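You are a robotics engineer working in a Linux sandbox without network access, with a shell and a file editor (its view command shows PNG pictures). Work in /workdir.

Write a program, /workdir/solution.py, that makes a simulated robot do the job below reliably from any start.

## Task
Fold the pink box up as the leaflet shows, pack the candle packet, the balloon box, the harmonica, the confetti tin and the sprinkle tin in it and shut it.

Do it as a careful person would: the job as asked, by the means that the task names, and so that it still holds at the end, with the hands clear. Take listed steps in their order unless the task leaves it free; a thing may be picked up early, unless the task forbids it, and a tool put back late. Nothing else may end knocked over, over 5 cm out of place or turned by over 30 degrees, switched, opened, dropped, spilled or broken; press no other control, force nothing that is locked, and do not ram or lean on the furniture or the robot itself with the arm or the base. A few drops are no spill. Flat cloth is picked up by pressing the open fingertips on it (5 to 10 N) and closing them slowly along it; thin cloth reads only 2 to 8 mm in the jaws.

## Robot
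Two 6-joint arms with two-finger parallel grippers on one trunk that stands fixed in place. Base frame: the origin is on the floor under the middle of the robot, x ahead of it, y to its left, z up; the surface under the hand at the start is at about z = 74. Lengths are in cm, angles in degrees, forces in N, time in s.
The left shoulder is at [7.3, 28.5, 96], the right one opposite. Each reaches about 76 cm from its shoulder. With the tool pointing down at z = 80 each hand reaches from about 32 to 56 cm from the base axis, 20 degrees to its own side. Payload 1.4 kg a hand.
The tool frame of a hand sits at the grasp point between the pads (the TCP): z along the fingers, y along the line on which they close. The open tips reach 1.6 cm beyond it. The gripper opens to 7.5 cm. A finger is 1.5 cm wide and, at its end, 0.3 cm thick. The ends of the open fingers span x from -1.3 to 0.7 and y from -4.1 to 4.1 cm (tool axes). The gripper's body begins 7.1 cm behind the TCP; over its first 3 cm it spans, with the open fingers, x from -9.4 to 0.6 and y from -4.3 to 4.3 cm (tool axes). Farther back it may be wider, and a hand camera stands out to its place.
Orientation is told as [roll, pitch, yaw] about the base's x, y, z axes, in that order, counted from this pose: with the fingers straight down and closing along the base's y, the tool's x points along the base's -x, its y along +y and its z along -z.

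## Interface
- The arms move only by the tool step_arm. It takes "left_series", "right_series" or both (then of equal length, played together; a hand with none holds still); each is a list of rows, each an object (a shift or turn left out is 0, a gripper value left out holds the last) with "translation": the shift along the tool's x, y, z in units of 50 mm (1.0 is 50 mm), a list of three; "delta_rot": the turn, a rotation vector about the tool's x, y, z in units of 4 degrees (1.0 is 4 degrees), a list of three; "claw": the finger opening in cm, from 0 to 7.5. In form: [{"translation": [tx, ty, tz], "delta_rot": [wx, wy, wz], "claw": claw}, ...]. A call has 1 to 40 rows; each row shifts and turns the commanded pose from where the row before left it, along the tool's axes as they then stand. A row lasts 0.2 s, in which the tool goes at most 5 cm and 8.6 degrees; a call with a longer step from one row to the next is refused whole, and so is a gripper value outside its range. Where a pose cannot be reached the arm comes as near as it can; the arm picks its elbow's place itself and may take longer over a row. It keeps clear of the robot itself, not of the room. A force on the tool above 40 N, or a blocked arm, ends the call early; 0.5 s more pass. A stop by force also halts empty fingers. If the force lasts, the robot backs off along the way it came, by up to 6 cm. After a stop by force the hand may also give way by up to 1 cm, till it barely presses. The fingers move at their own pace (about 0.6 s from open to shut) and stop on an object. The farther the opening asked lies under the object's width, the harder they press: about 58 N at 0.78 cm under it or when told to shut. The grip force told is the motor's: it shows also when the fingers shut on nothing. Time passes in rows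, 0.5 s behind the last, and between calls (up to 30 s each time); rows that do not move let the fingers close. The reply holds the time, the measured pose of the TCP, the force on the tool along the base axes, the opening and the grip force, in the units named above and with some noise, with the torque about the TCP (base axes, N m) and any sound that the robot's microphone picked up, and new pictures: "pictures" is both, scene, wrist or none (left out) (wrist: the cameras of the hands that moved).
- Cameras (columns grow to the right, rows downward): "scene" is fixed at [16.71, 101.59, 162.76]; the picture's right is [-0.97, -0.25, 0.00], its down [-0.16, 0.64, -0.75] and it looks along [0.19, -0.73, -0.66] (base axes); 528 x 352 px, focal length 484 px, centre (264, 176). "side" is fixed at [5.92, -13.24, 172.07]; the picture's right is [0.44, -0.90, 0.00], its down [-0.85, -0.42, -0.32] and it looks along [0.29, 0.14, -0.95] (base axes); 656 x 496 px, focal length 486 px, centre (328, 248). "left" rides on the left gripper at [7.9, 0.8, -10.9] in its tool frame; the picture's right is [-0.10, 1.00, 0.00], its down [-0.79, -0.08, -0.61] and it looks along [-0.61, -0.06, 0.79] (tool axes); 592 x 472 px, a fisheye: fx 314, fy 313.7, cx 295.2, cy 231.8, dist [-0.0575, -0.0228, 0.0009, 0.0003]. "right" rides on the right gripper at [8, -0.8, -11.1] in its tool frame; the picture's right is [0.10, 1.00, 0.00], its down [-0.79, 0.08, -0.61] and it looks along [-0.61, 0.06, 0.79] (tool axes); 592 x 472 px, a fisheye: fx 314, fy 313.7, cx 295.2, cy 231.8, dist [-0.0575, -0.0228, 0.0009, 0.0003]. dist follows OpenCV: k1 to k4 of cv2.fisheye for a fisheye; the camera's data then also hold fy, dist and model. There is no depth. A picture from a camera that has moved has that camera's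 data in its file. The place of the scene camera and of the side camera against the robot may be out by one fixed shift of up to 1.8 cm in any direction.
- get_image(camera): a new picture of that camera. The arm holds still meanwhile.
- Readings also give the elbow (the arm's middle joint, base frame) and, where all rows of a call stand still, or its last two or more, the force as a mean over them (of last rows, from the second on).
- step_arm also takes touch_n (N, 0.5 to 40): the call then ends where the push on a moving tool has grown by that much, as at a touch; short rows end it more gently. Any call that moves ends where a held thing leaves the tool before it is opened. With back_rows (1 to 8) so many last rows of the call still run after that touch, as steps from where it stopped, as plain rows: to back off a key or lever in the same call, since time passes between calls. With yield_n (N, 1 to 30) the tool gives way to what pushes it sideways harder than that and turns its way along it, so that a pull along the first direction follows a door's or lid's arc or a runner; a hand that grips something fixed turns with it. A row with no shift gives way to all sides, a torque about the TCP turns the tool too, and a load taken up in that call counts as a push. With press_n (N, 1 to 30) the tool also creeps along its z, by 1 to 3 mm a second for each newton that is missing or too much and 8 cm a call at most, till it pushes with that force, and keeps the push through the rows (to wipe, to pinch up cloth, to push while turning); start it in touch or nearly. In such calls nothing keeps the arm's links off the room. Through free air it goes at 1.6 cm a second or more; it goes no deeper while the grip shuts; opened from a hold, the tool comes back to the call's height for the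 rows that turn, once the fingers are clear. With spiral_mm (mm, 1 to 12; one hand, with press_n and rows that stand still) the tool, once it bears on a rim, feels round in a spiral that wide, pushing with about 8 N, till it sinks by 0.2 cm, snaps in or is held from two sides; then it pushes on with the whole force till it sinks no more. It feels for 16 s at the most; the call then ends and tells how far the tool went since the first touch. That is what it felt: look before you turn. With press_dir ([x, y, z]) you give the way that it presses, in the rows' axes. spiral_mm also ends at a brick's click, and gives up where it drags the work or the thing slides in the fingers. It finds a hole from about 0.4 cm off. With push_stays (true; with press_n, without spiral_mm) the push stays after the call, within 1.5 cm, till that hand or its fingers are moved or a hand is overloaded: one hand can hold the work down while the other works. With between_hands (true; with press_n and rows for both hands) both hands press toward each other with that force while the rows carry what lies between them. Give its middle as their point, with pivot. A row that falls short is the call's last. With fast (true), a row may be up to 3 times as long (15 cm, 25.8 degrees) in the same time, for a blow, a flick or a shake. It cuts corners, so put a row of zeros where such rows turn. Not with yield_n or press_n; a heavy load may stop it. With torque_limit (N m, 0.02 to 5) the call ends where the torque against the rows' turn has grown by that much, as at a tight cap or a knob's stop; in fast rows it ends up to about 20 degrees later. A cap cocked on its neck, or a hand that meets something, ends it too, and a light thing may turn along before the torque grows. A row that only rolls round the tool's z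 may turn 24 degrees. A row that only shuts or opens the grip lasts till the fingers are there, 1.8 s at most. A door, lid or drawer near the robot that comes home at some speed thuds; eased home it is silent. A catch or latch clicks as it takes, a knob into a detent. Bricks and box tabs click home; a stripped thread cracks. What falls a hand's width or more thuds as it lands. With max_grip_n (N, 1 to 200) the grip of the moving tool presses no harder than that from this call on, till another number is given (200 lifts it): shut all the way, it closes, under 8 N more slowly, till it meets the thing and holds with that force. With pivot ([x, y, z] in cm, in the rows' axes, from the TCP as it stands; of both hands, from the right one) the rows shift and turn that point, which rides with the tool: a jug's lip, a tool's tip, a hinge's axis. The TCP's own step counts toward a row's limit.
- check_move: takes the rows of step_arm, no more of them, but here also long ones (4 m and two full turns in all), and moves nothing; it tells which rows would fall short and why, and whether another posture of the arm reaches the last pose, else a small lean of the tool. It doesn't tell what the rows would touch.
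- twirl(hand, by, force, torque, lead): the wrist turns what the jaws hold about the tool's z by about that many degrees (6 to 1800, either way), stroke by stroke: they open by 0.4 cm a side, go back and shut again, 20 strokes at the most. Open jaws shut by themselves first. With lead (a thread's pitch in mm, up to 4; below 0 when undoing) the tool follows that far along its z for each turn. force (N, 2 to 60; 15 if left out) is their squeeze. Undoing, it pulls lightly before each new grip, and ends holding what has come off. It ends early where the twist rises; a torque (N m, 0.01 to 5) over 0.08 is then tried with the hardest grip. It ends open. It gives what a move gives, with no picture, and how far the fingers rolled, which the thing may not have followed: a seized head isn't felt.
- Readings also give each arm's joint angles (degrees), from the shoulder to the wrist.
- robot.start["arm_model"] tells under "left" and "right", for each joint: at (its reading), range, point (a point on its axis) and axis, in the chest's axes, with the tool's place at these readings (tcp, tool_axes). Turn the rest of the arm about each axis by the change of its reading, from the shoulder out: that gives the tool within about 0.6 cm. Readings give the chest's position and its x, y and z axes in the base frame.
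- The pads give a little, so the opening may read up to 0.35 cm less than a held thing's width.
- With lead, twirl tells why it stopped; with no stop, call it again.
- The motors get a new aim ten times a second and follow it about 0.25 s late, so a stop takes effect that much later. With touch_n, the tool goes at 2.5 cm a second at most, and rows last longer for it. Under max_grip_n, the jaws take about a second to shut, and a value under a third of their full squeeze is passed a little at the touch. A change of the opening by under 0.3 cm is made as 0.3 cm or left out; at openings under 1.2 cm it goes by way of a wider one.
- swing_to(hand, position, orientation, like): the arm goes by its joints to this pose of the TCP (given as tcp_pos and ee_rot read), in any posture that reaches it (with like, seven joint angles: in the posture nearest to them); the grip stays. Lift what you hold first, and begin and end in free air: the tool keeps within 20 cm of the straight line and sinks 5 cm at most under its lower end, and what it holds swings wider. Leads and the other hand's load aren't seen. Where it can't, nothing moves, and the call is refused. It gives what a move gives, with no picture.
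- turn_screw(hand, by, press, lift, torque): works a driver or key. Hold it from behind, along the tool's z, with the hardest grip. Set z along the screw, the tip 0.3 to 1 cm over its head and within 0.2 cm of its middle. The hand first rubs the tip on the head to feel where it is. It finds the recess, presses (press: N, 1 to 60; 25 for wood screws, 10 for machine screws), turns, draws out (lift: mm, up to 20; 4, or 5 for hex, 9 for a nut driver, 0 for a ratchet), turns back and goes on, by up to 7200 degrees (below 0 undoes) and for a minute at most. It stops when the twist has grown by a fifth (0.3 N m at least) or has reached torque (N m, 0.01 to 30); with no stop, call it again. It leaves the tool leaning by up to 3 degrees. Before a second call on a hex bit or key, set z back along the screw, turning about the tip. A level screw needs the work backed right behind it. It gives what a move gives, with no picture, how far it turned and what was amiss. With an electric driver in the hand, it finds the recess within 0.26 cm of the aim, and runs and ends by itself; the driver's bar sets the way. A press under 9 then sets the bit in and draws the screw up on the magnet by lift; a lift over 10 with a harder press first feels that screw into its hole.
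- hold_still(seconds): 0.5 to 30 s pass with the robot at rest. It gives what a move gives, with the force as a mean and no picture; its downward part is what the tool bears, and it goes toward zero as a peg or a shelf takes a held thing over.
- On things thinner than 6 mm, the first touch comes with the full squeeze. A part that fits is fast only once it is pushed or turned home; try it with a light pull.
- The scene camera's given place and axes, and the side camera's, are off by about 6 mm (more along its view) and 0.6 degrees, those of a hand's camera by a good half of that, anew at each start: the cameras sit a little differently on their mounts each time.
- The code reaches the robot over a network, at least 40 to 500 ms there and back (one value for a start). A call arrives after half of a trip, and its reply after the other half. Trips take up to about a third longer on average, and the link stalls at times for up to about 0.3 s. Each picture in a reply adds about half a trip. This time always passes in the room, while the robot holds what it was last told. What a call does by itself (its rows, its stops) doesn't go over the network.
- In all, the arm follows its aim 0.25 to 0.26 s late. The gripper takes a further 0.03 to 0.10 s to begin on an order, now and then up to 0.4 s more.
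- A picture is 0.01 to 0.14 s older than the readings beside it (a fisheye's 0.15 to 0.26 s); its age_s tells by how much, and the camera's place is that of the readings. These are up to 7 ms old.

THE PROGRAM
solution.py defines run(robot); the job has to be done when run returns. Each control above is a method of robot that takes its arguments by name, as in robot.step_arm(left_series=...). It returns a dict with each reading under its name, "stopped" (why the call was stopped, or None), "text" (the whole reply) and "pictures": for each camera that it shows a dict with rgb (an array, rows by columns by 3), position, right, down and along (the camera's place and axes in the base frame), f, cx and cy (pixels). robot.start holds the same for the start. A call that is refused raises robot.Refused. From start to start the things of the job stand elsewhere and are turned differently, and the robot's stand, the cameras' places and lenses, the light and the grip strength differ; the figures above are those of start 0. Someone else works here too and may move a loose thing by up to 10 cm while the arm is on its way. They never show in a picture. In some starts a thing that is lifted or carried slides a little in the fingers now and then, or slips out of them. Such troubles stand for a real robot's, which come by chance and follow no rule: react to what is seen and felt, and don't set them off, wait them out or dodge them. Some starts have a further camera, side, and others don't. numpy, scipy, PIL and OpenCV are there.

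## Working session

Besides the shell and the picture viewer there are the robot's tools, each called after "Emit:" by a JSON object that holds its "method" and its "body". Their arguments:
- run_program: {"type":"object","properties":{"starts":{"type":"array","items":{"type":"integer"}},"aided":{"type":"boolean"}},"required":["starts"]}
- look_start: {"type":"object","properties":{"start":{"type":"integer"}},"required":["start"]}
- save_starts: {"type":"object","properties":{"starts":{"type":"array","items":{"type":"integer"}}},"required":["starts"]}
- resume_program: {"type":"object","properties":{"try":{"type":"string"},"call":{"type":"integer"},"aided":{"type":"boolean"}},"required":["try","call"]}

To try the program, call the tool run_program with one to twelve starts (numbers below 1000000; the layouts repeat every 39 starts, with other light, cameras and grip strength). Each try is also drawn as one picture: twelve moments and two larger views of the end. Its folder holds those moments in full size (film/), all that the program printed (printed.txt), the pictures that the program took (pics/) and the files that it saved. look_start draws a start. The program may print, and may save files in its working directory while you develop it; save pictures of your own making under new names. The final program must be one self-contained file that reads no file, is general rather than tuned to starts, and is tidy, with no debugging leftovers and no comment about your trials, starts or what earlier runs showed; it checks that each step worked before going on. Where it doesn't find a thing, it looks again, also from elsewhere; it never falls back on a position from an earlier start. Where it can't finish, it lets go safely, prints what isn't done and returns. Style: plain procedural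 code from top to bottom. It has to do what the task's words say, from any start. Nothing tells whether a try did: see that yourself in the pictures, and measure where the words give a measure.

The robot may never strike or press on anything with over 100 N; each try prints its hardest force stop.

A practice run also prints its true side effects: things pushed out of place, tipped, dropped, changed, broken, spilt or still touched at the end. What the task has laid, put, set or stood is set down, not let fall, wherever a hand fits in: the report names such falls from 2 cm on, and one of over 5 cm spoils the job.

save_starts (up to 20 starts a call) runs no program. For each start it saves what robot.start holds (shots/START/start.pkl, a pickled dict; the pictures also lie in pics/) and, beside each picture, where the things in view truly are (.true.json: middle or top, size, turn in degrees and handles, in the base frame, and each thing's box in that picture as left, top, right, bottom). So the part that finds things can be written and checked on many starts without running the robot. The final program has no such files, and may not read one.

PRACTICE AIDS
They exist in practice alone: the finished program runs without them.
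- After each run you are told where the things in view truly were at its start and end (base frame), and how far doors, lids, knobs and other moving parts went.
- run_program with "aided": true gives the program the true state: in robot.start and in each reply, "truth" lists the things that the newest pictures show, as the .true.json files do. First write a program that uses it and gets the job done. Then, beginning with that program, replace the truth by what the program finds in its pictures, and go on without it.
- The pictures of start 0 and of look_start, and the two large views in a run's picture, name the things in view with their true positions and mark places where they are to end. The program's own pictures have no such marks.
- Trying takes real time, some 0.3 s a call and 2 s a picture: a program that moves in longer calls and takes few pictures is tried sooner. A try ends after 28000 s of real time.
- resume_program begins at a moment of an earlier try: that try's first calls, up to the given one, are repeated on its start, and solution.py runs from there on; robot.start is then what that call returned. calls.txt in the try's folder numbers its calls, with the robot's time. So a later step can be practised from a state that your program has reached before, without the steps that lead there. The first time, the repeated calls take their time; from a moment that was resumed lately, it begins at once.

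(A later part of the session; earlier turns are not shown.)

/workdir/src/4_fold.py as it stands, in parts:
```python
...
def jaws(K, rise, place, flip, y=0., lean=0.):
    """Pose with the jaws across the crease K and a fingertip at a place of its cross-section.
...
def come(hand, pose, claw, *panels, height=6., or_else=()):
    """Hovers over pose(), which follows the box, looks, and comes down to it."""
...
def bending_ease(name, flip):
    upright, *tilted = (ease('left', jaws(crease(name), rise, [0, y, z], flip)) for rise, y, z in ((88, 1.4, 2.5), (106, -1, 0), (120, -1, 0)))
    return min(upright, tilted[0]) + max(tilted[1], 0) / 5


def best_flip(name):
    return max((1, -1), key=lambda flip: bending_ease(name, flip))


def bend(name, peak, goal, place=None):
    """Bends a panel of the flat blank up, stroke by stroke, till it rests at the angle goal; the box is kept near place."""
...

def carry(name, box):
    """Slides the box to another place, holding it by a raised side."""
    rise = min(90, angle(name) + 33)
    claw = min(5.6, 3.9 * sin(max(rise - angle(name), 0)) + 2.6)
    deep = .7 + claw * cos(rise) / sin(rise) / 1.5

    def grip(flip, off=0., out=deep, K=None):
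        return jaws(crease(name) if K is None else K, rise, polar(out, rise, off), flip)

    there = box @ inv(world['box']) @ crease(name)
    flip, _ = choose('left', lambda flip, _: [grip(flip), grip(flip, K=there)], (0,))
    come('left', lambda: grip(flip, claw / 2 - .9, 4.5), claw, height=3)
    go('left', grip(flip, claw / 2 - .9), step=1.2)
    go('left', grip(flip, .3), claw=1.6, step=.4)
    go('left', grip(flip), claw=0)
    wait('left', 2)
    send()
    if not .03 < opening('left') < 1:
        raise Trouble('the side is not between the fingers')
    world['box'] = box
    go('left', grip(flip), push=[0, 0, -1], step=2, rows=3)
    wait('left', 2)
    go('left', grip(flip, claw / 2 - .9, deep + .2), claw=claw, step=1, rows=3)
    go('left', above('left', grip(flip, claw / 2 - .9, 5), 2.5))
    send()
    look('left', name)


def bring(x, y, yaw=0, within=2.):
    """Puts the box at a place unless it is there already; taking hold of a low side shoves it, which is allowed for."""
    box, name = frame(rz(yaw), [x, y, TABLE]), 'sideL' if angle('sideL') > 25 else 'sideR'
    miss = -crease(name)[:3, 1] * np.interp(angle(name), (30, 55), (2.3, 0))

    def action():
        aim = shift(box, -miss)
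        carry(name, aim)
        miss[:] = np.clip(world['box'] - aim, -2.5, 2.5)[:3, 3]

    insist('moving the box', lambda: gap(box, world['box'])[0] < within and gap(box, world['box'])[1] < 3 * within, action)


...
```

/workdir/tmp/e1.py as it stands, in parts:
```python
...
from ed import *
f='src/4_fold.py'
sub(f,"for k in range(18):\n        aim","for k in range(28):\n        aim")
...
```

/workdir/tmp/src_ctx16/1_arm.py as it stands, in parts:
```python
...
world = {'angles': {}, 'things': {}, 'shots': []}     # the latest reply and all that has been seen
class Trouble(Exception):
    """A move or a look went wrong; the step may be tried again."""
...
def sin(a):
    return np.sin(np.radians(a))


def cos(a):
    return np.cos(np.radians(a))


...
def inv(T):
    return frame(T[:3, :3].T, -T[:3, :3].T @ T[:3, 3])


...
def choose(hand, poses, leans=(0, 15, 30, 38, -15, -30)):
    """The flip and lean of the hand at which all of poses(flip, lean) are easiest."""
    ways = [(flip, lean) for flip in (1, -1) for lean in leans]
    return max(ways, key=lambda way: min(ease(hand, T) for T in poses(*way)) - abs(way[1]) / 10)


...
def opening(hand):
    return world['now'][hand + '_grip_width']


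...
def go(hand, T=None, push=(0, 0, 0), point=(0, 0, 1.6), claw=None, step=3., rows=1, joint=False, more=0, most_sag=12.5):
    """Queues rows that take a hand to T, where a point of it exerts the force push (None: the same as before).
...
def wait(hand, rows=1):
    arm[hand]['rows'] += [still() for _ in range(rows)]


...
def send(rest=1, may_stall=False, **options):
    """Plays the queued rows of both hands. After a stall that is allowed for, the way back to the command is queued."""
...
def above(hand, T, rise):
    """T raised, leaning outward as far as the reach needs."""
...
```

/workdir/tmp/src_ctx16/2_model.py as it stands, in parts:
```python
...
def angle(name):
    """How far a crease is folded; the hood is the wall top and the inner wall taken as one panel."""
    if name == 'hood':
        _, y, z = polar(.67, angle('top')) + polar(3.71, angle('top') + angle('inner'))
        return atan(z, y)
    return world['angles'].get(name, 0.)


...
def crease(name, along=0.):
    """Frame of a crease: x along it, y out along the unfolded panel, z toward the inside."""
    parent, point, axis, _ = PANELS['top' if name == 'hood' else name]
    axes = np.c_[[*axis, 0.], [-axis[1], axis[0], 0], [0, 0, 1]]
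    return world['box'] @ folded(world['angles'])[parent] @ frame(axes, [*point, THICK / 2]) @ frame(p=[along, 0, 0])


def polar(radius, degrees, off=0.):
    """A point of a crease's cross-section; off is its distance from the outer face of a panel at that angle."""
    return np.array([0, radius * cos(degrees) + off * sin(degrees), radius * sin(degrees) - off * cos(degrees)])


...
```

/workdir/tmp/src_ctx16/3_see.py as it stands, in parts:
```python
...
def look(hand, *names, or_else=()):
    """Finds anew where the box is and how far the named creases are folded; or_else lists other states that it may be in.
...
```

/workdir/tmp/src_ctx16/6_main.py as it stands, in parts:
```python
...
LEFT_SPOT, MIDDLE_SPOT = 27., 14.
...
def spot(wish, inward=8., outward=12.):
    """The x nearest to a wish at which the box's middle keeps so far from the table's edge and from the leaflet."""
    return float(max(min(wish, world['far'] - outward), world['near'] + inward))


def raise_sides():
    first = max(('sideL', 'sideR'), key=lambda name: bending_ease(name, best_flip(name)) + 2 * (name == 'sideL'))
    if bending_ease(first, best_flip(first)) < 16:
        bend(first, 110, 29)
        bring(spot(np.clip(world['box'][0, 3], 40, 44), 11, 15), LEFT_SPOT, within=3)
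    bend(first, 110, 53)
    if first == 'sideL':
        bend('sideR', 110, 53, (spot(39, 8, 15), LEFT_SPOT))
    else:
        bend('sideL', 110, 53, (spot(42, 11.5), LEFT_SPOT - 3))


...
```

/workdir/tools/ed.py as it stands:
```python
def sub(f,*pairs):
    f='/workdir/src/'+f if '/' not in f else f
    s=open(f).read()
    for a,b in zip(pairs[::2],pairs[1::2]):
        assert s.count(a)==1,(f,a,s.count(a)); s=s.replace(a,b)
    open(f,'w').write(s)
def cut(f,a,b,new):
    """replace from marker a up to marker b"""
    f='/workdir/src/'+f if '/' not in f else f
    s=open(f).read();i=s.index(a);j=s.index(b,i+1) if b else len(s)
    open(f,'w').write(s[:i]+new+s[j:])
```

```bash
cd /workdir && cat src/3_see.py
```

```text
# ---------------------------------------------------------------- seeing

SEEN_TIPS = np.array([[.62, -3.9, 1.55], [.62, 3.9, 1.55]])
DOUBT = (1, 1, .2, .6, .6, 3)        # how far the camera may be from where it is thought to be, against the box
MIDWAY = np.array([0, 20, 95, 65, 90, 0.])      # a posture in which the fingers are read about right
USUAL_ERROR = (0, 0, .6, 0, 0, 0, 0, .15, 0, 0, 0, 0, 0, 0, -.2)      # joints, camera's place and axes, shoulder's place
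ERROR_SPREAD = (.5, .5, .5, 2.5, 2, 2.5, .22, .22, .55, .3, .3, .3, .2, .2, .2)
TEAL = np.array([.77, 1., .955])
AROUND = np.array([(cos(a), sin(a)) for a in np.arange(0, 360, 11.25)])
MAP_CORNER, MAP_SIZE = np.array([10., -48.]), (72, 110)


def project(picture, camera, points):
    x, y, z = np.moveaxis(put(inv(camera), points), -1, 0)
    if picture.get('model') == 'fisheye':
        radius = np.hypot(x, y) + 1e-9
        t = np.minimum(np.arctan2(radius, z), 1.45)
        scale = t * np.polyval([*picture['dist'][::-1], 1], t * t) / radius
    else:
        scale = 1 / np.maximum(z, 1e-3)
    return np.stack([picture['cx'] + picture['f'] * x * scale,
                     picture['cy'] + picture.get('fy', picture['f']) * y * scale], -1)


def camera_of(picture):
    u, _, v = np.linalg.svd(np.array([picture['right'], picture['down'], picture['along']], float).T)
    return frame(u @ v, picture['position'])


def eye(hand):
    return where(hand) @ arm[hand]['mount']


def coloured(picture, hand):
    """Adds to a picture how pink it is and its hues: red and blue against green, and the brightness against the table's."""
    smooth = cv2.GaussianBlur(picture['rgb'].astype(np.float32), (0, 0), .8) + 4
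    teal = (smooth[..., 1] > 1.13 * smooth[..., 0]) & (smooth[..., 1] > 45)
    if teal.mean() > .08:
        arm[hand]['white'] = np.median(smooth[teal], 0) / TEAL
    red, green, blue = np.moveaxis(smooth / arm[hand].get('white', 110), -1, 0)
    picture = {**picture, 'pink': 110 * (red - green), 'teal': teal.astype(np.float32),
               'hues': np.dstack([np.log(red / green), np.log(blue / green), (red + green + blue) / 3]).astype(np.float32)}
    picture['clear'] = clear_view(picture, hand)
    rosy = np.minimum(picture['hues'][..., 0] - .19, picture['hues'][..., 1] + .13)
    picture['evidence'] = np.clip(rosy / .08, -1, 1) * picture['clear']
    picture['soft'] = cv2.GaussianBlur(picture['evidence'], (0, 0), 3)
    return picture


def take(hand):
    return coloured(robot.get_image(camera=hand)['pictures'][hand], hand)


def from_above(picture, camera, image, z, step):
    """An image of a picture laid onto the level z; its rows run along x and its columns along y."""
    x, y = np.meshgrid(*(np.arange(a, a + size, step) for a, size in zip(MAP_CORNER, MAP_SIZE)), indexing='ij')
    pixels = project(picture, camera, np.dstack([x, y, np.full(x.shape, z)])).astype(np.float32)
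    return cv2.remap(image, pixels, None, cv2.INTER_LINEAR)


def clear_view(picture, hand):
    """Where a picture shows the scene, and not the robot's hands or the dark round the lens."""
    rows, columns = np.indices(picture['pink'].shape)
    mask = (np.hypot(columns - picture['cx'], rows - picture['cy']) < 285).astype(np.uint8)
    finger = np.array([(.65, 0, 1.8), (.65, .35, 1.7), (.65, 2.7, -5.6), (.65, 2.3, -7.8), (-4.3, 0, -4.8)]) + [0, opening(hand) / 2, 0]
    body = np.array([(.65, 0, -6.2), (.65, 4.2, -6.2), (.65, 4.2, -9.3), (.65, 2.3, -11.5), (.65, -2.3, -11.5)])
    parts = [put(where(hand), part * [1, side, 1]) for part in (finger, body) for side in (1, -1)]
    tips = [(-.5, side * (opening(other(hand)) / 2 + y), z) for side in (1, -1) for y, z in ((.3, .5), (1, -2), (1.5, -5))]
    ball = np.concatenate([np.roll(at_height(AROUND, 0), k, 1) for k in range(3)])
    for centre, radius in zip(np.r_[balls(other(hand), true_joints(other(hand))), put(where(other(hand)), tips)],
                              np.r_[RADII + .6, [1.3, 2.2, 3.2] * 2]):
        if put(inv(eye(hand)), centre)[2] > radius / 2:
            parts.append(centre + radius * ball)
    for part in parts:
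        cv2.fillPoly(mask, [cv2.convexHull(project(picture, eye(hand), part).astype(np.int32))], 0)
    return cv2.erode(mask, np.ones((7, 7), np.uint8))


def draw(picture, camera, angles):
    """The model as a camera in the box's frame sees it: where it is pink, and the pixels and visibility of its strips."""
    poses = np.array(list(folded(angles).values()))
    corners = placed(poses, STRIPS, OWNER)
    pixels, middle = project(picture, camera, corners), corners.mean(1)
    facing = (np.einsum('nij,nj->ni', poses[OWNER, :3, :3], FACING) * (camera[:3, 3] - middle)).sum(1) > 0
    visible = ~(TUCKED & (angles.get('inner', 0) > 80))
    mask, fixed = np.zeros(picture['pink'].shape, np.uint8), np.round(16 * pixels).astype(np.int32)
    for k, T in enumerate(poses):
        viewer, local = put(inv(T), camera[:3, 3]), put(inv(T), middle)
        share = (THICK / 2 - viewer[2]) / (local[:, 2] - viewer[2] + 1e-9)
        visible &= (share < 0) | (share > .985) | (panel_at(viewer + share[:, None] * (local - viewer)) != k)
        for corner in (0, 3):
            cv2.fillPoly(mask, [fixed[(OWNER == k) & (FACING[:, 2] == 0), corner]], 1, shift=4)
    for strip in fixed[CUT & facing & visible]:
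        cv2.fillConvexPoly(mask, strip, 0, shift=4)
    return mask, pixels, visible


def expected_edges(picture, camera, angles):
    """The model's borders between pink and not pink in clear view: flat points, their panels, pixels and normals."""
    mask, pixels, visible = draw(picture, camera, angles)
    points, owner = np.r_[STRIPS[:, :2].mean(1), STRIPS[:, 2:].mean(1)], np.r_[OWNER, OWNER]
    ends = np.r_[pixels[:, :2], pixels[:, 2:]]
    pixels, tangent = ends.mean(1), ends[:, 1] - ends[:, 0]
    length = np.linalg.norm(tangent, axis=1)
    normal = tangent[:, ::-1] * [1, -1] / (length[:, None] + 1e-9)
    ahead, behind = (sample(mask, pixels + d * normal, 0) for d in (1.6, -1.6))
    normal[ahead > behind] *= -1
    good = (ahead != behind) & (sample(mask, pixels + 3.2 * normal, 0) == 0) & (sample(picture['clear'], pixels, 0) > 0)
    good &= np.r_[visible, visible] & (length > 2)
    return points[good], owner[good], pixels[good], normal[good]


def sample(image, pixels, order=1):
    return map_coordinates(image, [pixels[..., 1], pixels[..., 0]], order=order)


def find_edges(picture, camera, angles, width):
    """The expected borders that the picture shows within width pixels, as they are found there, and how many were expected."""
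    points, owner, pixels, normal = expected_edges(picture, camera, angles)
    steps = np.arange(-width - 3, width + 3.01, .5)
    across = pixels[:, None] + steps[None, :, None] * normal[:, None]
    value, sure = sample(picture['pink'], across), sample(picture['evidence'], across)
    drop = (value[:, :-4] - value[:, 4:])[:, 3:-3]
    edge = (sure[:, :-10] > .3) & (np.minimum(sure[:, 8:-2], sure[:, 10:]) < -.1) & (drop > 5)
    edge[:, 1:-1] &= (drop[:, 1:-1] >= drop[:, :-2]) & (drop[:, 1:-1] >= drop[:, 2:])
    rank = (edge * np.minimum(drop, 15) / (1 + (steps[5:-5] / width) ** 2))[:, 1:-1]
    i, k = np.arange(len(points)), rank.argmax(1) + 1
    bend = np.minimum(drop[i, k - 1] - 2 * drop[i, k] + drop[i, k + 1], -1e-3)
    offset = steps[k + 5] + .5 * np.clip(.5 * (drop[i, k - 1] - drop[i, k + 1]) / bend, -1, 1)
    good = rank.max(1, initial=0) > 0
    return (points[good], owner[good], (pixels + offset[:, None] * normal)[good], normal[good]), len(points)


def misfit(picture, camera, angles, found):
    points, owner, pixels, normal = found
    return ((project(picture, camera, placed(np.array(list(folded(angles).values())), points, owner)) - pixels) * normal).sum(1)


def fit_edges(picture, camera, angles, loose, widths, doubt):
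    """Lays the model's borders on the picture's by moving the camera and the loose creases, each as far as it is in doubt.

    Returns the camera, the angles, the borders found, and how many of the expected ones fit and do not fit.
    """
    def state(x):
        R = rz(x[5]) @ turn([*x[3:5], 0]) @ camera[:3, :3]
        return frame(R, camera[:3, 3] + x[:3]), {**angles, **{name: angles.get(name, 0.) + by for name, by in zip(loose, x[6:])}}

    doubt = np.r_[doubt, list(loose.values())]
    x = np.zeros(len(doubt))
    for width in widths:
        found, expected = find_edges(picture, *state(x), width)
        error = misfit(picture, *state(x), found)
        slopes = np.array([misfit(picture, *state(x + by), found) - error for by in np.eye(len(x)) / 50]).T * 50
        step = np.zeros(len(x))
        for _ in range(8):
            weight = 1 / (1 + ((error + slopes @ step) / max(1, width / 3)) ** 2) / max(3, width)
            step = -np.linalg.solve(slopes.T * weight @ slopes + np.diag(doubt ** -2.), slopes.T * weight @ error + x / doubt ** 2)
        x = x + step
    hits = np.sum(np.abs(error + slopes @ step) < 1.5)
    return *state(x), found, hits, expected - hits


def agreement(picture, camera, angles):
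    return float(picture['evidence'][draw(picture, camera, angles)[0] > 0].sum())


def slide(picture, camera, angles, reach):
    """The camera's pose after a search for how far the box has slid and turned."""
    points, owner, _, normal = (part[::3] for part in expected_edges(picture, camera, angles))
    points = placed(np.array(list(folded(angles).values())), points, owner)
    steps = np.arange(-reach, reach + .1, .4)
    shifts, fits = np.array([(x, y, 0) for x in steps for y in steps]), []
    for yaw in 3.5 * steps:
        pixels = project(picture, camera, points @ rz(yaw).T + shifts[:, None])
        score = np.minimum(sample(picture['soft'], pixels - 5 * normal, 0), -sample(picture['soft'], pixels + 5 * normal, 0)).clip(0).sum(1)
        score -= np.hypot(np.linalg.norm(shifts, axis=1), yaw / 4)
        fits.append((score.max(), inv(frame(rz(yaw), shifts[score.argmax()])) @ camera))
    return max(fits, key=lambda fit: fit[0])[1]


def scan(picture, camera, angles, names):
    """The angles, with those of one or two creases set as they agree best with the picture."""
    trials = [dict(zip(names, values)) for values in product(np.arange(0, 121, 4. * len(names)), repeat=len(names))]
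    return {**angles, **max(trials, key=lambda trial: agreement(picture, camera, {**angles, **trial})
                            - 2 * sum(abs(a - angle(name)) for name, a in trial.items()))}


def fit_box(picture, camera, names, or_else):
    """Camera and angles, when the named creases may have been folded to any angle, and the counts of borders that fit and do not."""
    def merit(fit):
        return fit[3] - .7 * fit[4] - .1 * sum(abs(fit[1].get(name, 0) - angle(name)) for name in names)

    loose = {name: 20 if name in names else .3 if name in LOCKED and angle('inner') > 80 else 3
             for name in PANELS if name in names or abs(angle(name)) > 4}
    guesses = [world['angles']] + [{**world['angles'], **angles} for angles in or_else]
    if names:
        guesses += [scan(picture, camera, world['angles'], names[:2])] + [{**world['angles'], names[0]: a} for a in range(8, 100, 15)]
    fits = [fit_edges(picture, slide(picture, camera, angles, 3.2), angles, loose, (8, 5, 3), DOUBT) for angles in guesses]
    camera, angles, *_ = max(fits, key=merit)
    for name in names:
        fits.append(fit_edges(picture, camera, scan(picture, camera, angles, [name]), loose, (5, 3, 3), DOUBT))
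        camera, angles, *_ = max(fits, key=merit)
    camera, angles, _, hits, misses = fit_edges(picture, camera, angles, loose, (3, 3), DOUBT)
    return camera, angles, hits, misses


def look(hand, *names, or_else=()):
    """Finds anew where the box is and how far the named creases are folded; or_else lists other states that it may be in.

    Where the picture is not as expected, the hand looks again from higher up and searches more widely. Returns the picture.
    """
    send()
    names, claw = ['top' if name == 'hood' else name for name in names], arm[hand]['claw']
    for again, least in enumerate((1.2, 1., .7)):
        if again:
            go(hand, above(hand, arm[hand]['aim'], 5), claw=7.5)
            send(rest=2)
        picture, boxes = take(hand), [world['box']]
        if again:
            boxes.append(match_box(picture, eye(hand), world['box'], range(-40, 41, 4))[1])
        camera, angles, hits, misses = max((fit_box(picture, inv(box) @ eye(hand), names, or_else) for box in boxes),
                                           key=lambda fit: fit[2] - .7 * fit[3])
        world['quality'] = hits, misses
        if hits > max(35, least * misses):
            break
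    else:
        raise Trouble('the box does not look as it should')
    if again:
        go(hand, claw=claw, rows=3)
    tips, box = put(where(hand), [0, 0, 1.6]), eye(hand) @ inv(camera)
    box = at(rz(yaw_of(box)), tips, put(inv(box), tips))
    world.update(box=frame(box[:3, :3], [*box[:2, 3], TABLE]), angles=angles)
    return picture


def review(hand, *names, or_else=()):
    """Looks at the whole box from above."""
    place = put(world['box'], [0, -2, 17])
    poses = [at(tool(bearing(hand, place), lean), place) for lean in range(0, 60, 4)]
    hover(hand, next((T for T in poses if ease(hand, T) > 6), poses[-1]), 7.5, height=0)
    wait(hand)
    return look(hand, *names, or_else=or_else)


def tip_pixels(picture, hand):
    """Where the tips of the open fingers show in their own camera."""
    bright, tips = cv2.GaussianBlur(picture['rgb'].astype(np.float32).max(2), (0, 0), .7), []
    for x, y in np.round(project(picture, arm[hand]['given mount'], SEEN_TIPS)).astype(int):
        patch = cv2.resize(bright[y - 24:y + 40, x - 32:x + 32], None, fx=4, fy=4, interpolation=cv2.INTER_CUBIC)
        dark = patch < (np.percentile(patch[200:], 15) + np.median(patch[:120])) / 2
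        count, labels, stats, _ = cv2.connectedComponentsWithStats(dark.astype(np.uint8))
        if count < 2:
            return None
        v, u = np.nonzero(labels == 1 + stats[1:, 4].argmax())
        top = v < v.min() + 12
        tips.append([x - 32.5 + (u[top].mean() + .5) / 4, y - 24.5 + (v[top].mean() + .5) / 4])
    return np.array(tips)


def calibrate():
    """Fits the arms' errors, the cameras' mounts and the places of the box to all survey pictures, bar one that is at odds with the rest."""
    def unpack(x):
        arms = {}
        for hand, part in zip(HANDS, x[:30].reshape(2, 15)):
            base = part[12:] + (pose_of(hand, MIDWAY) - pose_of(hand, MIDWAY + part[:6]))[:3, 3]
            arms[hand] = part[:6], base, arm[hand]['given mount'] @ frame(turn(part[9:12]), part[6:9])
        return arms, [T @ frame(rz(yaw), [dx, dy, 0]) for T, (dx, dy, yaw) in zip(world['places'], x[30:].reshape(-1, 3))]

    def errors(x, shots):
        arms, places = unpack(x)
        parts = [(x[:30] - np.tile(USUAL_ERROR, 2)) / np.tile(ERROR_SPREAD, 2), x[30:] / 10]
        for hand in HANDS:
            if arm[hand]['tips']:
                parts.append((project(arm[hand]['lens'], arms[hand][2], SEEN_TIPS) - np.median(arm[hand]['tips'], 0)).ravel() / .7)
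        for hand, place, q, points, pixels, normal in shots:
            offset, base, mount = arms[hand]
            camera = inv(places[place]) @ shift(pose_told(hand, q + offset), base) @ mount
            parts.append(((project(arm[hand]['lens'], camera, points) - pixels) * normal).sum(1) / 8)
        return np.concatenate(parts)

    def fit(shots):
        return least_squares(errors, np.zeros(30 + 3 * len(world['places'])), args=(shots,), ftol=1e-4)

    shots = world['shots']
    best = fit(shots)
    if best.cost > 25 + 5 * len(shots) and len(shots) > 2:
        best = min((fit(shots[:k] + shots[k + 1:]) for k in range(len(shots))), key=lambda fit: fit.cost)
    arms, world['places'] = unpack(best.x)
    world['box'] = world['places'][-1]
    for hand in HANDS:
        a = arm[hand]
        q = joints_of(hand, a['aim']) - a['offset']
        a['offset'], a['base'], a['mount'] = arms[hand]
        a['aim'] = pose_of(hand, q + a['offset'])


VIEWS = [(2, 3, 14, 0, 0, 0), (0, 0, 9, 10, 25, 55), (3, 8, 10, 30, -25, -55),
         (0, -5, 8, 0, -25, 50), (2, 2, 9, 35, 20, -20), (-3, 3, 9, 5, 10, -65)]


def add_shot(hand, picture, q):
    """Lays the model on a picture taken at the joint readings q and calibrates with it; tells whether it fitted."""
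    camera = inv(world['box']) @ pose_of(hand, q + arm[hand]['offset']) @ arm[hand]['mount']
    loose = {name: 2 for name in PANELS if abs(angle(name)) > 4}
    for rise, tilt in product((0, -2, 2), ((0, 0, 0), (4, 0, 0), (-4, 0, 0), (0, 4, 0), (0, -4, 0))):
        guess = slide(picture, frame(turn(tilt) @ camera[:3, :3], camera[:3, 3] + [0, 0, rise]), world['angles'], 4.)
        _, angles, (points, owner, pixels, normal), hits, misses = fit_edges(picture, guess, world['angles'], loose,
                                                                             (20, 14, 8, 5, 3, 3), (1.5, 1.5, 1.5, 3, 3, 3))
        if hits > max(70, 2 * misses):
            points = placed(np.array(list(folded(angles).values())), points, owner)
            world['shots'].append((hand, len(world['places']) - 1, q, points[::2], pixels[::2], normal[::2]))
            calibrate()
            return True
    return False


def survey(hand, views=VIEWS):
    """Pictures the box from several postures and calibrates the arm on it; where too few pictures serve, also from higher up."""
    for higher in (0, 4, 8):
        for x, y, z, lean, tilt, spin in views:
            place = put(world['box'], [x, y, z + higher])
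            out = (place - shoulder(hand)) * [1, 1, 0]
            place -= out * (1 - np.clip(np.linalg.norm(out), 28, 50 - higher) / np.linalg.norm(out))
            poses = [frame(tool(bearing(hand, place), more, tilt, spin), place) for more in range(lean, 60, 5)]
            pose = next((T for T in poses if ease(hand, T) > 6), None)
            if pose is None:
                continue
            route(hand, pose, 7.5)
            send(rest=2)
            picture = take(hand)
            tips = tip_pixels(picture, hand)
            if tips is not None:
                arm[hand]['tips'].append(tips)
            add_shot(hand, picture, true_joints(hand) - arm[hand]['offset'])
        if sum(shot[0] == hand for shot in world['shots']) >= 4:
            break
    aside(hand)
    if sum(shot[0] == hand for shot in world['shots']) < 3:
        raise Trouble(f'the {hand} hand has not seen enough of the blank')


def overview(hand, x, y, lean):
    """A picture from high above a place."""
    place = np.array([x, y, TABLE + 19])
    poses = [at(tool(bearing(hand, place), more), place) for more in range(lean, 60, 4)]
    route(hand, next((T for T in poses if ease(hand, T) > 3), poses[0]), 7.5)
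    send(rest=2)
    return take(hand)


def match_box(picture, camera, box, turns):
    """Lays the model, turned by each of some angles, over the picture; returns how well it fits at best and where."""
    step, half, fits = .5, 56, []
    seen = np.pad(from_above(picture, camera, picture['evidence'], TABLE, step), half)
    poses = folded(world['angles'])
    for by in turns:
        T, model = box @ frame(rz(by)), np.zeros((2 * half + 1, 2 * half + 1), np.uint8)
        for name, panel in PANELS.items():
            rays = put(T @ poses[name], at_height(panel[3], THICK)) - camera[:3, 3]
            shadow = camera[:2, 3] + rays[:, :2] * (TABLE - camera[2, 3]) / np.minimum(rays[:, 2:], -3)
            cv2.fillPoly(model, [np.round((shadow - box[:2, 3]) / step + half).astype(np.int32)[:, ::-1]], 1)
        rim = cv2.dilate(model, np.ones((13, 13), np.uint8)) - model
        score = cv2.matchTemplate(seen, model.astype(np.float32) - rim, cv2.TM_CCORR) / (model.sum() + rim.sum())
        cell = np.unravel_index(score.argmax(), score.shape)
        fits.append((score.max(), frame(T[:3, :3], [*(MAP_CORNER + step * np.array(cell)), TABLE])))
    return max(fits, key=lambda fit: fit[0])


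def find_blank():
    """Finds the flat blank roughly, and again from right above it."""
    box = frame(p=[44, 20, TABLE])
    for x, y in ((32, 20), (30, 32), (42, 5), (45, 35)):
        score, box = match_box(overview('left', x, y, 15), eye('left'), frame(p=box[:3, 3]), range(-80, 81, 4))
        if score > .3:
            picture = overview('left', max(25, box[0, 3] - 12), box[1, 3] + 4, 15)
            score, box = match_box(picture, eye('left'), frame(p=box[:3, 3]), range(-80, 81, 2))
        if score > .55:
            world.update(box=box, places=[box])
            return
    raise Unfinished('finding the blank')


def begin():
    world.update(now=robot.start, heard='')
    for hand in HANDS:
        picture = robot.start['pictures'][hand]
        mount = inv(pose_told(hand, read_joints(hand))) @ camera_of(picture)
        arm[hand].update({'offset': np.zeros(6), 'way': np.zeros(6), 'claw': opening(hand), 'mount': mount, 'given mount': mount, 'tips': [],
                          'lens': {key: value for key, value in picture.items() if key != 'rgb'}})
    for hand in HANDS:
        sync(hand)
```

```bash
cd /workdir && cp -r src tmp/src_ctx17 && python - <<'EOF'
import sys; sys.path.insert(0,'tools')
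from ed import *
cut('4_fold.py','def carry(name, box):','def bring(','''def carry(name, box):
    """Slides the box to another place, holding it by a raised side; near the shoulder the hand may have to end more upright."""
    rise = min(90, angle(name) + 33)
    claw = min(5.6, 3.9 * sin(max(rise - angle(name), 0)) + 2.6)
    deep = .7 + claw * cos(rise) / sin(rise) / 1.5
    there = box @ inv(world['box']) @ crease(name)

    def grip(flip, off=0., out=deep):
        return jaws(crease(name), rise, polar(out, rise, off), flip)

    def laid(flip, more, off=0., out=deep):
        return jaws(there, rise + more, polar(out, rise + more, off), flip)

    flip, more = choose('left', lambda flip, more: [grip(flip), laid(flip, more)], (0, (90 - rise) / 2))
    come('left', lambda: grip(flip, claw / 2 - .9, 4.5), claw, height=3)
    go('left', grip(flip, claw / 2 - .9), step=1.2)
    go('left', grip(flip, .3), claw=1.6, step=.4)
    go('left', grip(flip), claw=0)
    wait('left', 2)
    send()
    if not .03 < opening('left') < 1:
        raise Trouble('the side is not between the fingers')
    go('left', laid(flip, more), push=[0, 0, -1], step=2, rows=3)
    wait('left', 2)
    go('left', laid(flip, more, claw / 2 - .9, deep + .2), claw=claw, step=1, rows=3)
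    go('left', above('left', laid(flip, more, claw / 2 - .9, 5), 2.5))
    send()
    world['box'] = box
    look('left', name)


''')
sub('6_main.py','''    if bending_ease(first, best_flip(first)) < 16:
        bend(first, 110, 29)
        bring(spot(np.clip(world['box'][0, 3], 40, 44), 11, 15), LEFT_SPOT, within=3)
    bend(first, 110, 53)
''','''    if bending_ease(first, best_flip(first)) < 17:
        bend(first, 110, 29 if bending_ease(first, best_flip(first)) < 16 else 40)
        bring(spot(np.clip(world['box'][0, 3], 40, 44), 11, 15), LEFT_SPOT, within=3)
    bend(first, 110, 53)
''')
EOF
grep -h "RAISE_SIDES" runs/1{29,30}_start*/trace.txt | cut -c1-330
```

```text
RAISE_SIDES 46: [48 @33,10/-7] [50 sR=1] prise(sideR) [56 sR=10] stroke(sideR) >49 [59 sR=17] stroke(sideR) >59 [62 sR=22] stroke(sideR) >84 [65 sR=36 @32,11/-9] stroke(sideR) >110 [68 sR=56 @31,11/-9] carry(sideR) [73 sR=56 @40,24/-0] [75 @40,23/-0] [77 sL=2 @39,23/-0] prise(sideL) [83 sL=11] stroke(sideL) >51 [86 sL=19 @39,24/
RAISE_SIDES 60: [62 @52,8/-31] [64 sL=3] prise(sideL) [72 sL=8] stroke(sideL) <STOP 73 stopped in row 6 (left hand): the force on the tool passed its limit a> { folding the sideL: stopped in row 6 (left hand): the force on the tool passed its limit at } recover [82 sL=9] stroke(sideL) >46 [85 sL=16] stroke(sideL) >58 [88 sL=24] 
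RAISE_SIDES 110: [112 @45,26/29] [114 sL=-0] prise(sideL) [122 sL=11] stroke(sideL) >50 [125 sL=18] stroke(sideL) >79 [128 sL=35] stroke(sideL) >109 [131 sL=54] carry(sideL) [136 sL=54 @40,27/-0] [140 sR=1] prise(sideR) [147 sR=10] stroke(sideR) >49 [150 sR=16 @40,27/-1] stroke(sideR) >58 [153 sR=19 @39,27/-1] stroke(sideR) >80 
RAISE_SIDES 91: [93 @44,20/-10] [95 sL=2] prise(sideL) [101 sL=12] stroke(sideL) >52 [104 sL=17 @44,21/-10] stroke(sideL) >59 [107 sL=25] stroke(sideL) >89 [110 sL=41] stroke(sideL) >111 [113 sL=54] carry(sideL) [115 @44,21/-9] [118 sL=54 @40,27/-0] [120 @41,27/-1] [122 sR=2 @41,27/-0] prise(sideR) [129 sR=11 @40,27/-1] stroke(s
RAISE_SIDES 57: [59 @34,11/23] [61 sR=1] prise(sideR) [67 sR=10] stroke(sideR) >49 [70 sR=17 @33,11/23] stroke(sideR) >59 [73 sR=24 @33,11/22] stroke(sideR) >87 [76 sR=37 @32,11/22] stroke(sideR) >110 [79 sR=55] carry(sideR) [84 sR=56 @41,24/-0] [86 @41,23/-0] [88 sL=3 @40,23/-0] prise(sideL) [96 sL=9] stroke(sideL) >46 [99 sL=1
RAISE_SIDES 71: [73 @47,13/3] [75 sL=5(0) @46,13/3] stroke(sideL) >39 [78 sL=11] stroke(sideL) >50 [81 sL=16 @47,13/3] stroke(sideL) >58 [84 sL=23] stroke(sideL) >80 [87 sL=36 @46,13/3] stroke(sideL) >101 [90 sL=49] stroke(sideL) >111 [93 sL=56] carry(sideL) [95 @46,12/3] [98 sL=57 @42,26/-1] [100 @43,26/-1] [102 sR=2 @43,27/-1]
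RAISE_SIDES 63: [65 @39,16/-25] [67 sL=2] prise(sideL) [74 sL=11] stroke(sideL) >50 [77 sL=17] stroke(sideL) >59 [80 sL=19] stroke(sideL) >80 [83 sL=31 @39,16/-24 q121/63] stroke(sideL) >99 [86 sL=46 @40,16/-24 q96/76] stroke(sideL) >110 [89 sL=54 q95/79] carry(sideL) [94 sL=54 @40,27/-1] [98 sR=1] prise(sideR) [104 sR=9] stroke
RAISE_SIDES 71: [73 @43,14/13] [75 sL=1] prise(sideL) [84 sL=11] stroke(sideL) >51 [87 sL=19 @42,14/12] stroke(sideL) >80 [90 sL=34 @43,14/13] stroke(sideL) >107 [93 sL=51] stroke(sideL) >110 [96 sL=60] carry(sideL) [101 sL=60 @40,27/-1] [105 sR=2] prise(sideR) [112 sR=11] stroke(sideR) >50 [115 sR=18] stroke(sideR) >60 [118 sR=
RAISE_SIDES 84: [86 @41,16/10] [88 sL=2 @40,16/10] prise(sideL) [94 sL=10] stroke(sideL) >49 [97 sL=20] stroke(sideL) >82 [100 sL=35 @41,16/11] stroke(sideL) >110 [103 sL=54 @41,17/11] carry(sideL) [105 @41,16/11] [108 sL=55 @40,27/-0] [112 sR=4(0)] prise(sideR) [119 sR=10 @40,27/-1] stroke(sideR) >48 [122 sR=16] stroke(sideR) >
RAISE_SIDES 60: [62 @49,18/-3] [64 sL=2] prise(sideL) [70 sL=11] stroke(sideL) >50 [73 sL=19] stroke(sideL) >80 [76 sL=36] stroke(sideL) >109 [79 sL=53 @49,18/-2] stroke(sideL) >111 [82 sL=56] carry(sideL) [84 @49,18/-3] [87 sL=56 @40,27/-1] [89 @41,27/-1] [91 sR=1] prise(sideR) [98 sR=10 @40,27/-1] stroke(sideR) >49 [101 sR=19 
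RAISE_SIDES 114: [116 @41,28/-36] [118 sL=2] prise(sideL) [124 sL=11] stroke(sideL) >50 [127 sL=18] stroke(sideL) >60 [130 sL=25] stroke(sideL) >89 [133 sL=38 @42,28/-36] stroke(sideL) >111 [136 sL=54] carry(sideL) [141 sL=54 @40,27/0] [143 @40,28/-0] [145 sR=2] prise(sideR) [154 sR=8] stroke(sideR) >45 [157 sR=16 @39,28/-1] str
RAISE_SIDES 62: [64 @52,8/-31] [66 sL=2] prise(sideL) [73 sL=10] stroke(sideL) >48 [76 sL=17] stroke(sideL) >59 [79 sL=24] stroke(sideL) >70 [82 sL=29 @54,7/-31] carry(sideL) { moving the box: the left hand cannot reach its aim } recover [94 @55,7/-28 e0.9 again] [96 @56,7/-29 e0.6] [98 sL=30 @56,7/-28 e0.6] stroke(sideL) { fold
RAISE_SIDES 79: [81 @39,19/14] [83 sL=3] prise(sideL) [89 sL=12] stroke(sideL) >53 [92 sL=20] stroke(sideL) >81 [95 sL=35] stroke(sideL) >109 [98 sL=53] carry(sideL) [103 sL=54 @40,27/-0] [107 sR=2] prise(sideR) [114 sR=10] stroke(sideR) >48 [117 sR=16 @39,27/-1] stroke(sideR) >58 [120 sR=21] stroke(sideR) >83 [123 sR=37 @37,27/
RAISE_SIDES 79: [81 @46,15/26] [83 sL=1] prise(sideL) [89 sL=11] stroke(sideL) >50 [92 sL=18 @45,15/26] stroke(sideL) >60 [95 sL=24] stroke(sideL) >87 [98 sL=40] stroke(sideL) >111 [101 sL=54] carry(sideL) [106 sL=54 @40,26/-1] [110 sR=1] prise(sideR) [116 sR=8] stroke(sideR) >44 [119 sR=10 @40,27/-1] stroke(sideR) >48 [122 sR=1
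RAISE_SIDES 104: [106 @39,25/3] [108 sL=3] prise(sideL) [115 sL=10 @39,25/2] stroke(sideL) >49 [118 sL=17 @39,25/3] stroke(sideL) >59 [121 sL=23] stroke(sideL) >86 [124 sL=38] stroke(sideL) >110 [127 sL=55] [129 @40,25/3] [131 sR=3] prise(sideR) [137 sR=10 @39,26/3] stroke(sideR) >48 [140 sR=17 @39,26/2] stroke(sideR) >59 [143 s
RAISE_SIDES 68: [70 @50,17/-7] [72 sL=3] prise(sideL) [78 sL=9] stroke(sideL) >46 [81 sL=18 @49,17/-7] stroke(sideL) >60 [84 sL=25] stroke(sideL) >82 [87 sL=37 @50,17/-6] carry(sideL) [92 sL=37 @45,27/-1] [96 sL=37 @45,27/-2] stroke(sideL) >111 [99 sL=53 @45,27/-1] stroke(sideL) >111 [102 sL=54] carry(sideL) [107 sL=54 @40,27/1]
RAISE_SIDES 107: [109 @37,20/32] [111 sL=3] prise(sideL) [117 sL=10] stroke(sideL) >49 [120 sL=17 @36,20/32] stroke(sideL) >59 [123 sL=25] stroke(sideL) >89 [126 sL=41 @37,20/32] stroke(sideL) >110 [129 sL=53 @36,20/32] carry(sideL) [131 @37,20/32] [134 sL=53 @40,27/1] [138 sR=2] prise(sideR) [145 sR=11] stroke(sideR) >50 [148 s
RAISE_SIDES 101: [103 @50,31/-2] [105 sL=2] prise(sideL) [111 sL=10] stroke(sideL) <STOP 113 stopped in row 11 (left hand): the force on the tool passed its limit > { folding the sideL: stopped in row 11 (left hand): the force on the tool passed its limit a } recover [122 sL=13] stroke(sideL) >54 [125 sL=22] stroke(sideL) >80 [1
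RAISE_SIDES 88: [90 @40,13/6] [92 sL=4(0)] prise(sideL) [98 sL=11] stroke(sideL) >51 [101 sL=20] stroke(sideL) >81 [104 sL=36] stroke(sideL) >111 [107 sL=53] carry(sideL) [112 sL=54 @40,26/-1] [116 sR=2] prise(sideR) [123 sR=9 @40,27/-1] stroke(sideR) >47 [126 sR=16] stroke(sideR) >58 [129 sR=20 @40,27/-2] stroke(sideR) >82 [132
RAISE_SIDES 88: [90 @43,28/-34] [92 sL=2] prise(sideL) [100 sL=11] stroke(sideL) >51 [103 sL=19] stroke(sideL) >80 [106 sL=34 @43,28/-33] stroke(sideL) >106 [109 sL=49 @44,28/-33] stroke(sideL) >111 [112 sL=57 @43,28/-33] carry(sideL) [117 sL=58 @40,27/0] [119 @40,28/0] [121 sR=3] prise(sideR) [128 sR=11] stroke(sideR) >50 [131 
RAISE_SIDES 59: [61 @34,11/23] [63 sR=1 @33,11/23] prise(sideR) [69 sR=11] stroke(sideR) >50 [72 sR=19] stroke(sideR) >80 [75 sR=35 @32,11/22] stroke(sideR) >110 [78 sR=54] carry(sideR) [83 sR=55 @41,24/0] [85 @41,23/0] [87 sL=3] prise(sideL) [93 sL=11 @41,23/-0] stroke(sideL) >51 [96 sL=20 @40,24/0] stroke(sideL) >82 [99 sL=36 
RAISE_SIDES 73: [75 @43,14/13] [77 sL=0] prise(sideL) [86 sL=11] stroke(sideL) >50 [89 sL=19 @42,14/13] stroke(sideL) >80 [92 sL=36 @43,14/13] stroke(sideL) >110 [95 sL=54] carry(sideL) [100 sL=54 @40,27/-1] [104 sR=0] prise(sideR) [111 sR=9] stroke(sideR) >47 [114 sR=18] stroke(sideR) >79 [117 sR=33 @38,27/-2] stroke(sideR) >10
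RAISE_SIDES 93: [95 @52,17/11] [97 sL=-0] prise(sideL) [104 sL=11] stroke(sideL) >50 [107 sL=18] stroke(sideL) >60 [110 sL=26 @52,17/10] stroke(sideL) >78 [113 sL=34 @52,17/11] carry(sideL) [118 sL=34 @44,26/-1] [123 sL=34] stroke(sideL) >106 [126 sL=51] stroke(sideL) >110 [131 sL=57 again] carry(sideL) [136 sL=56 @40,27/-0] [13
```

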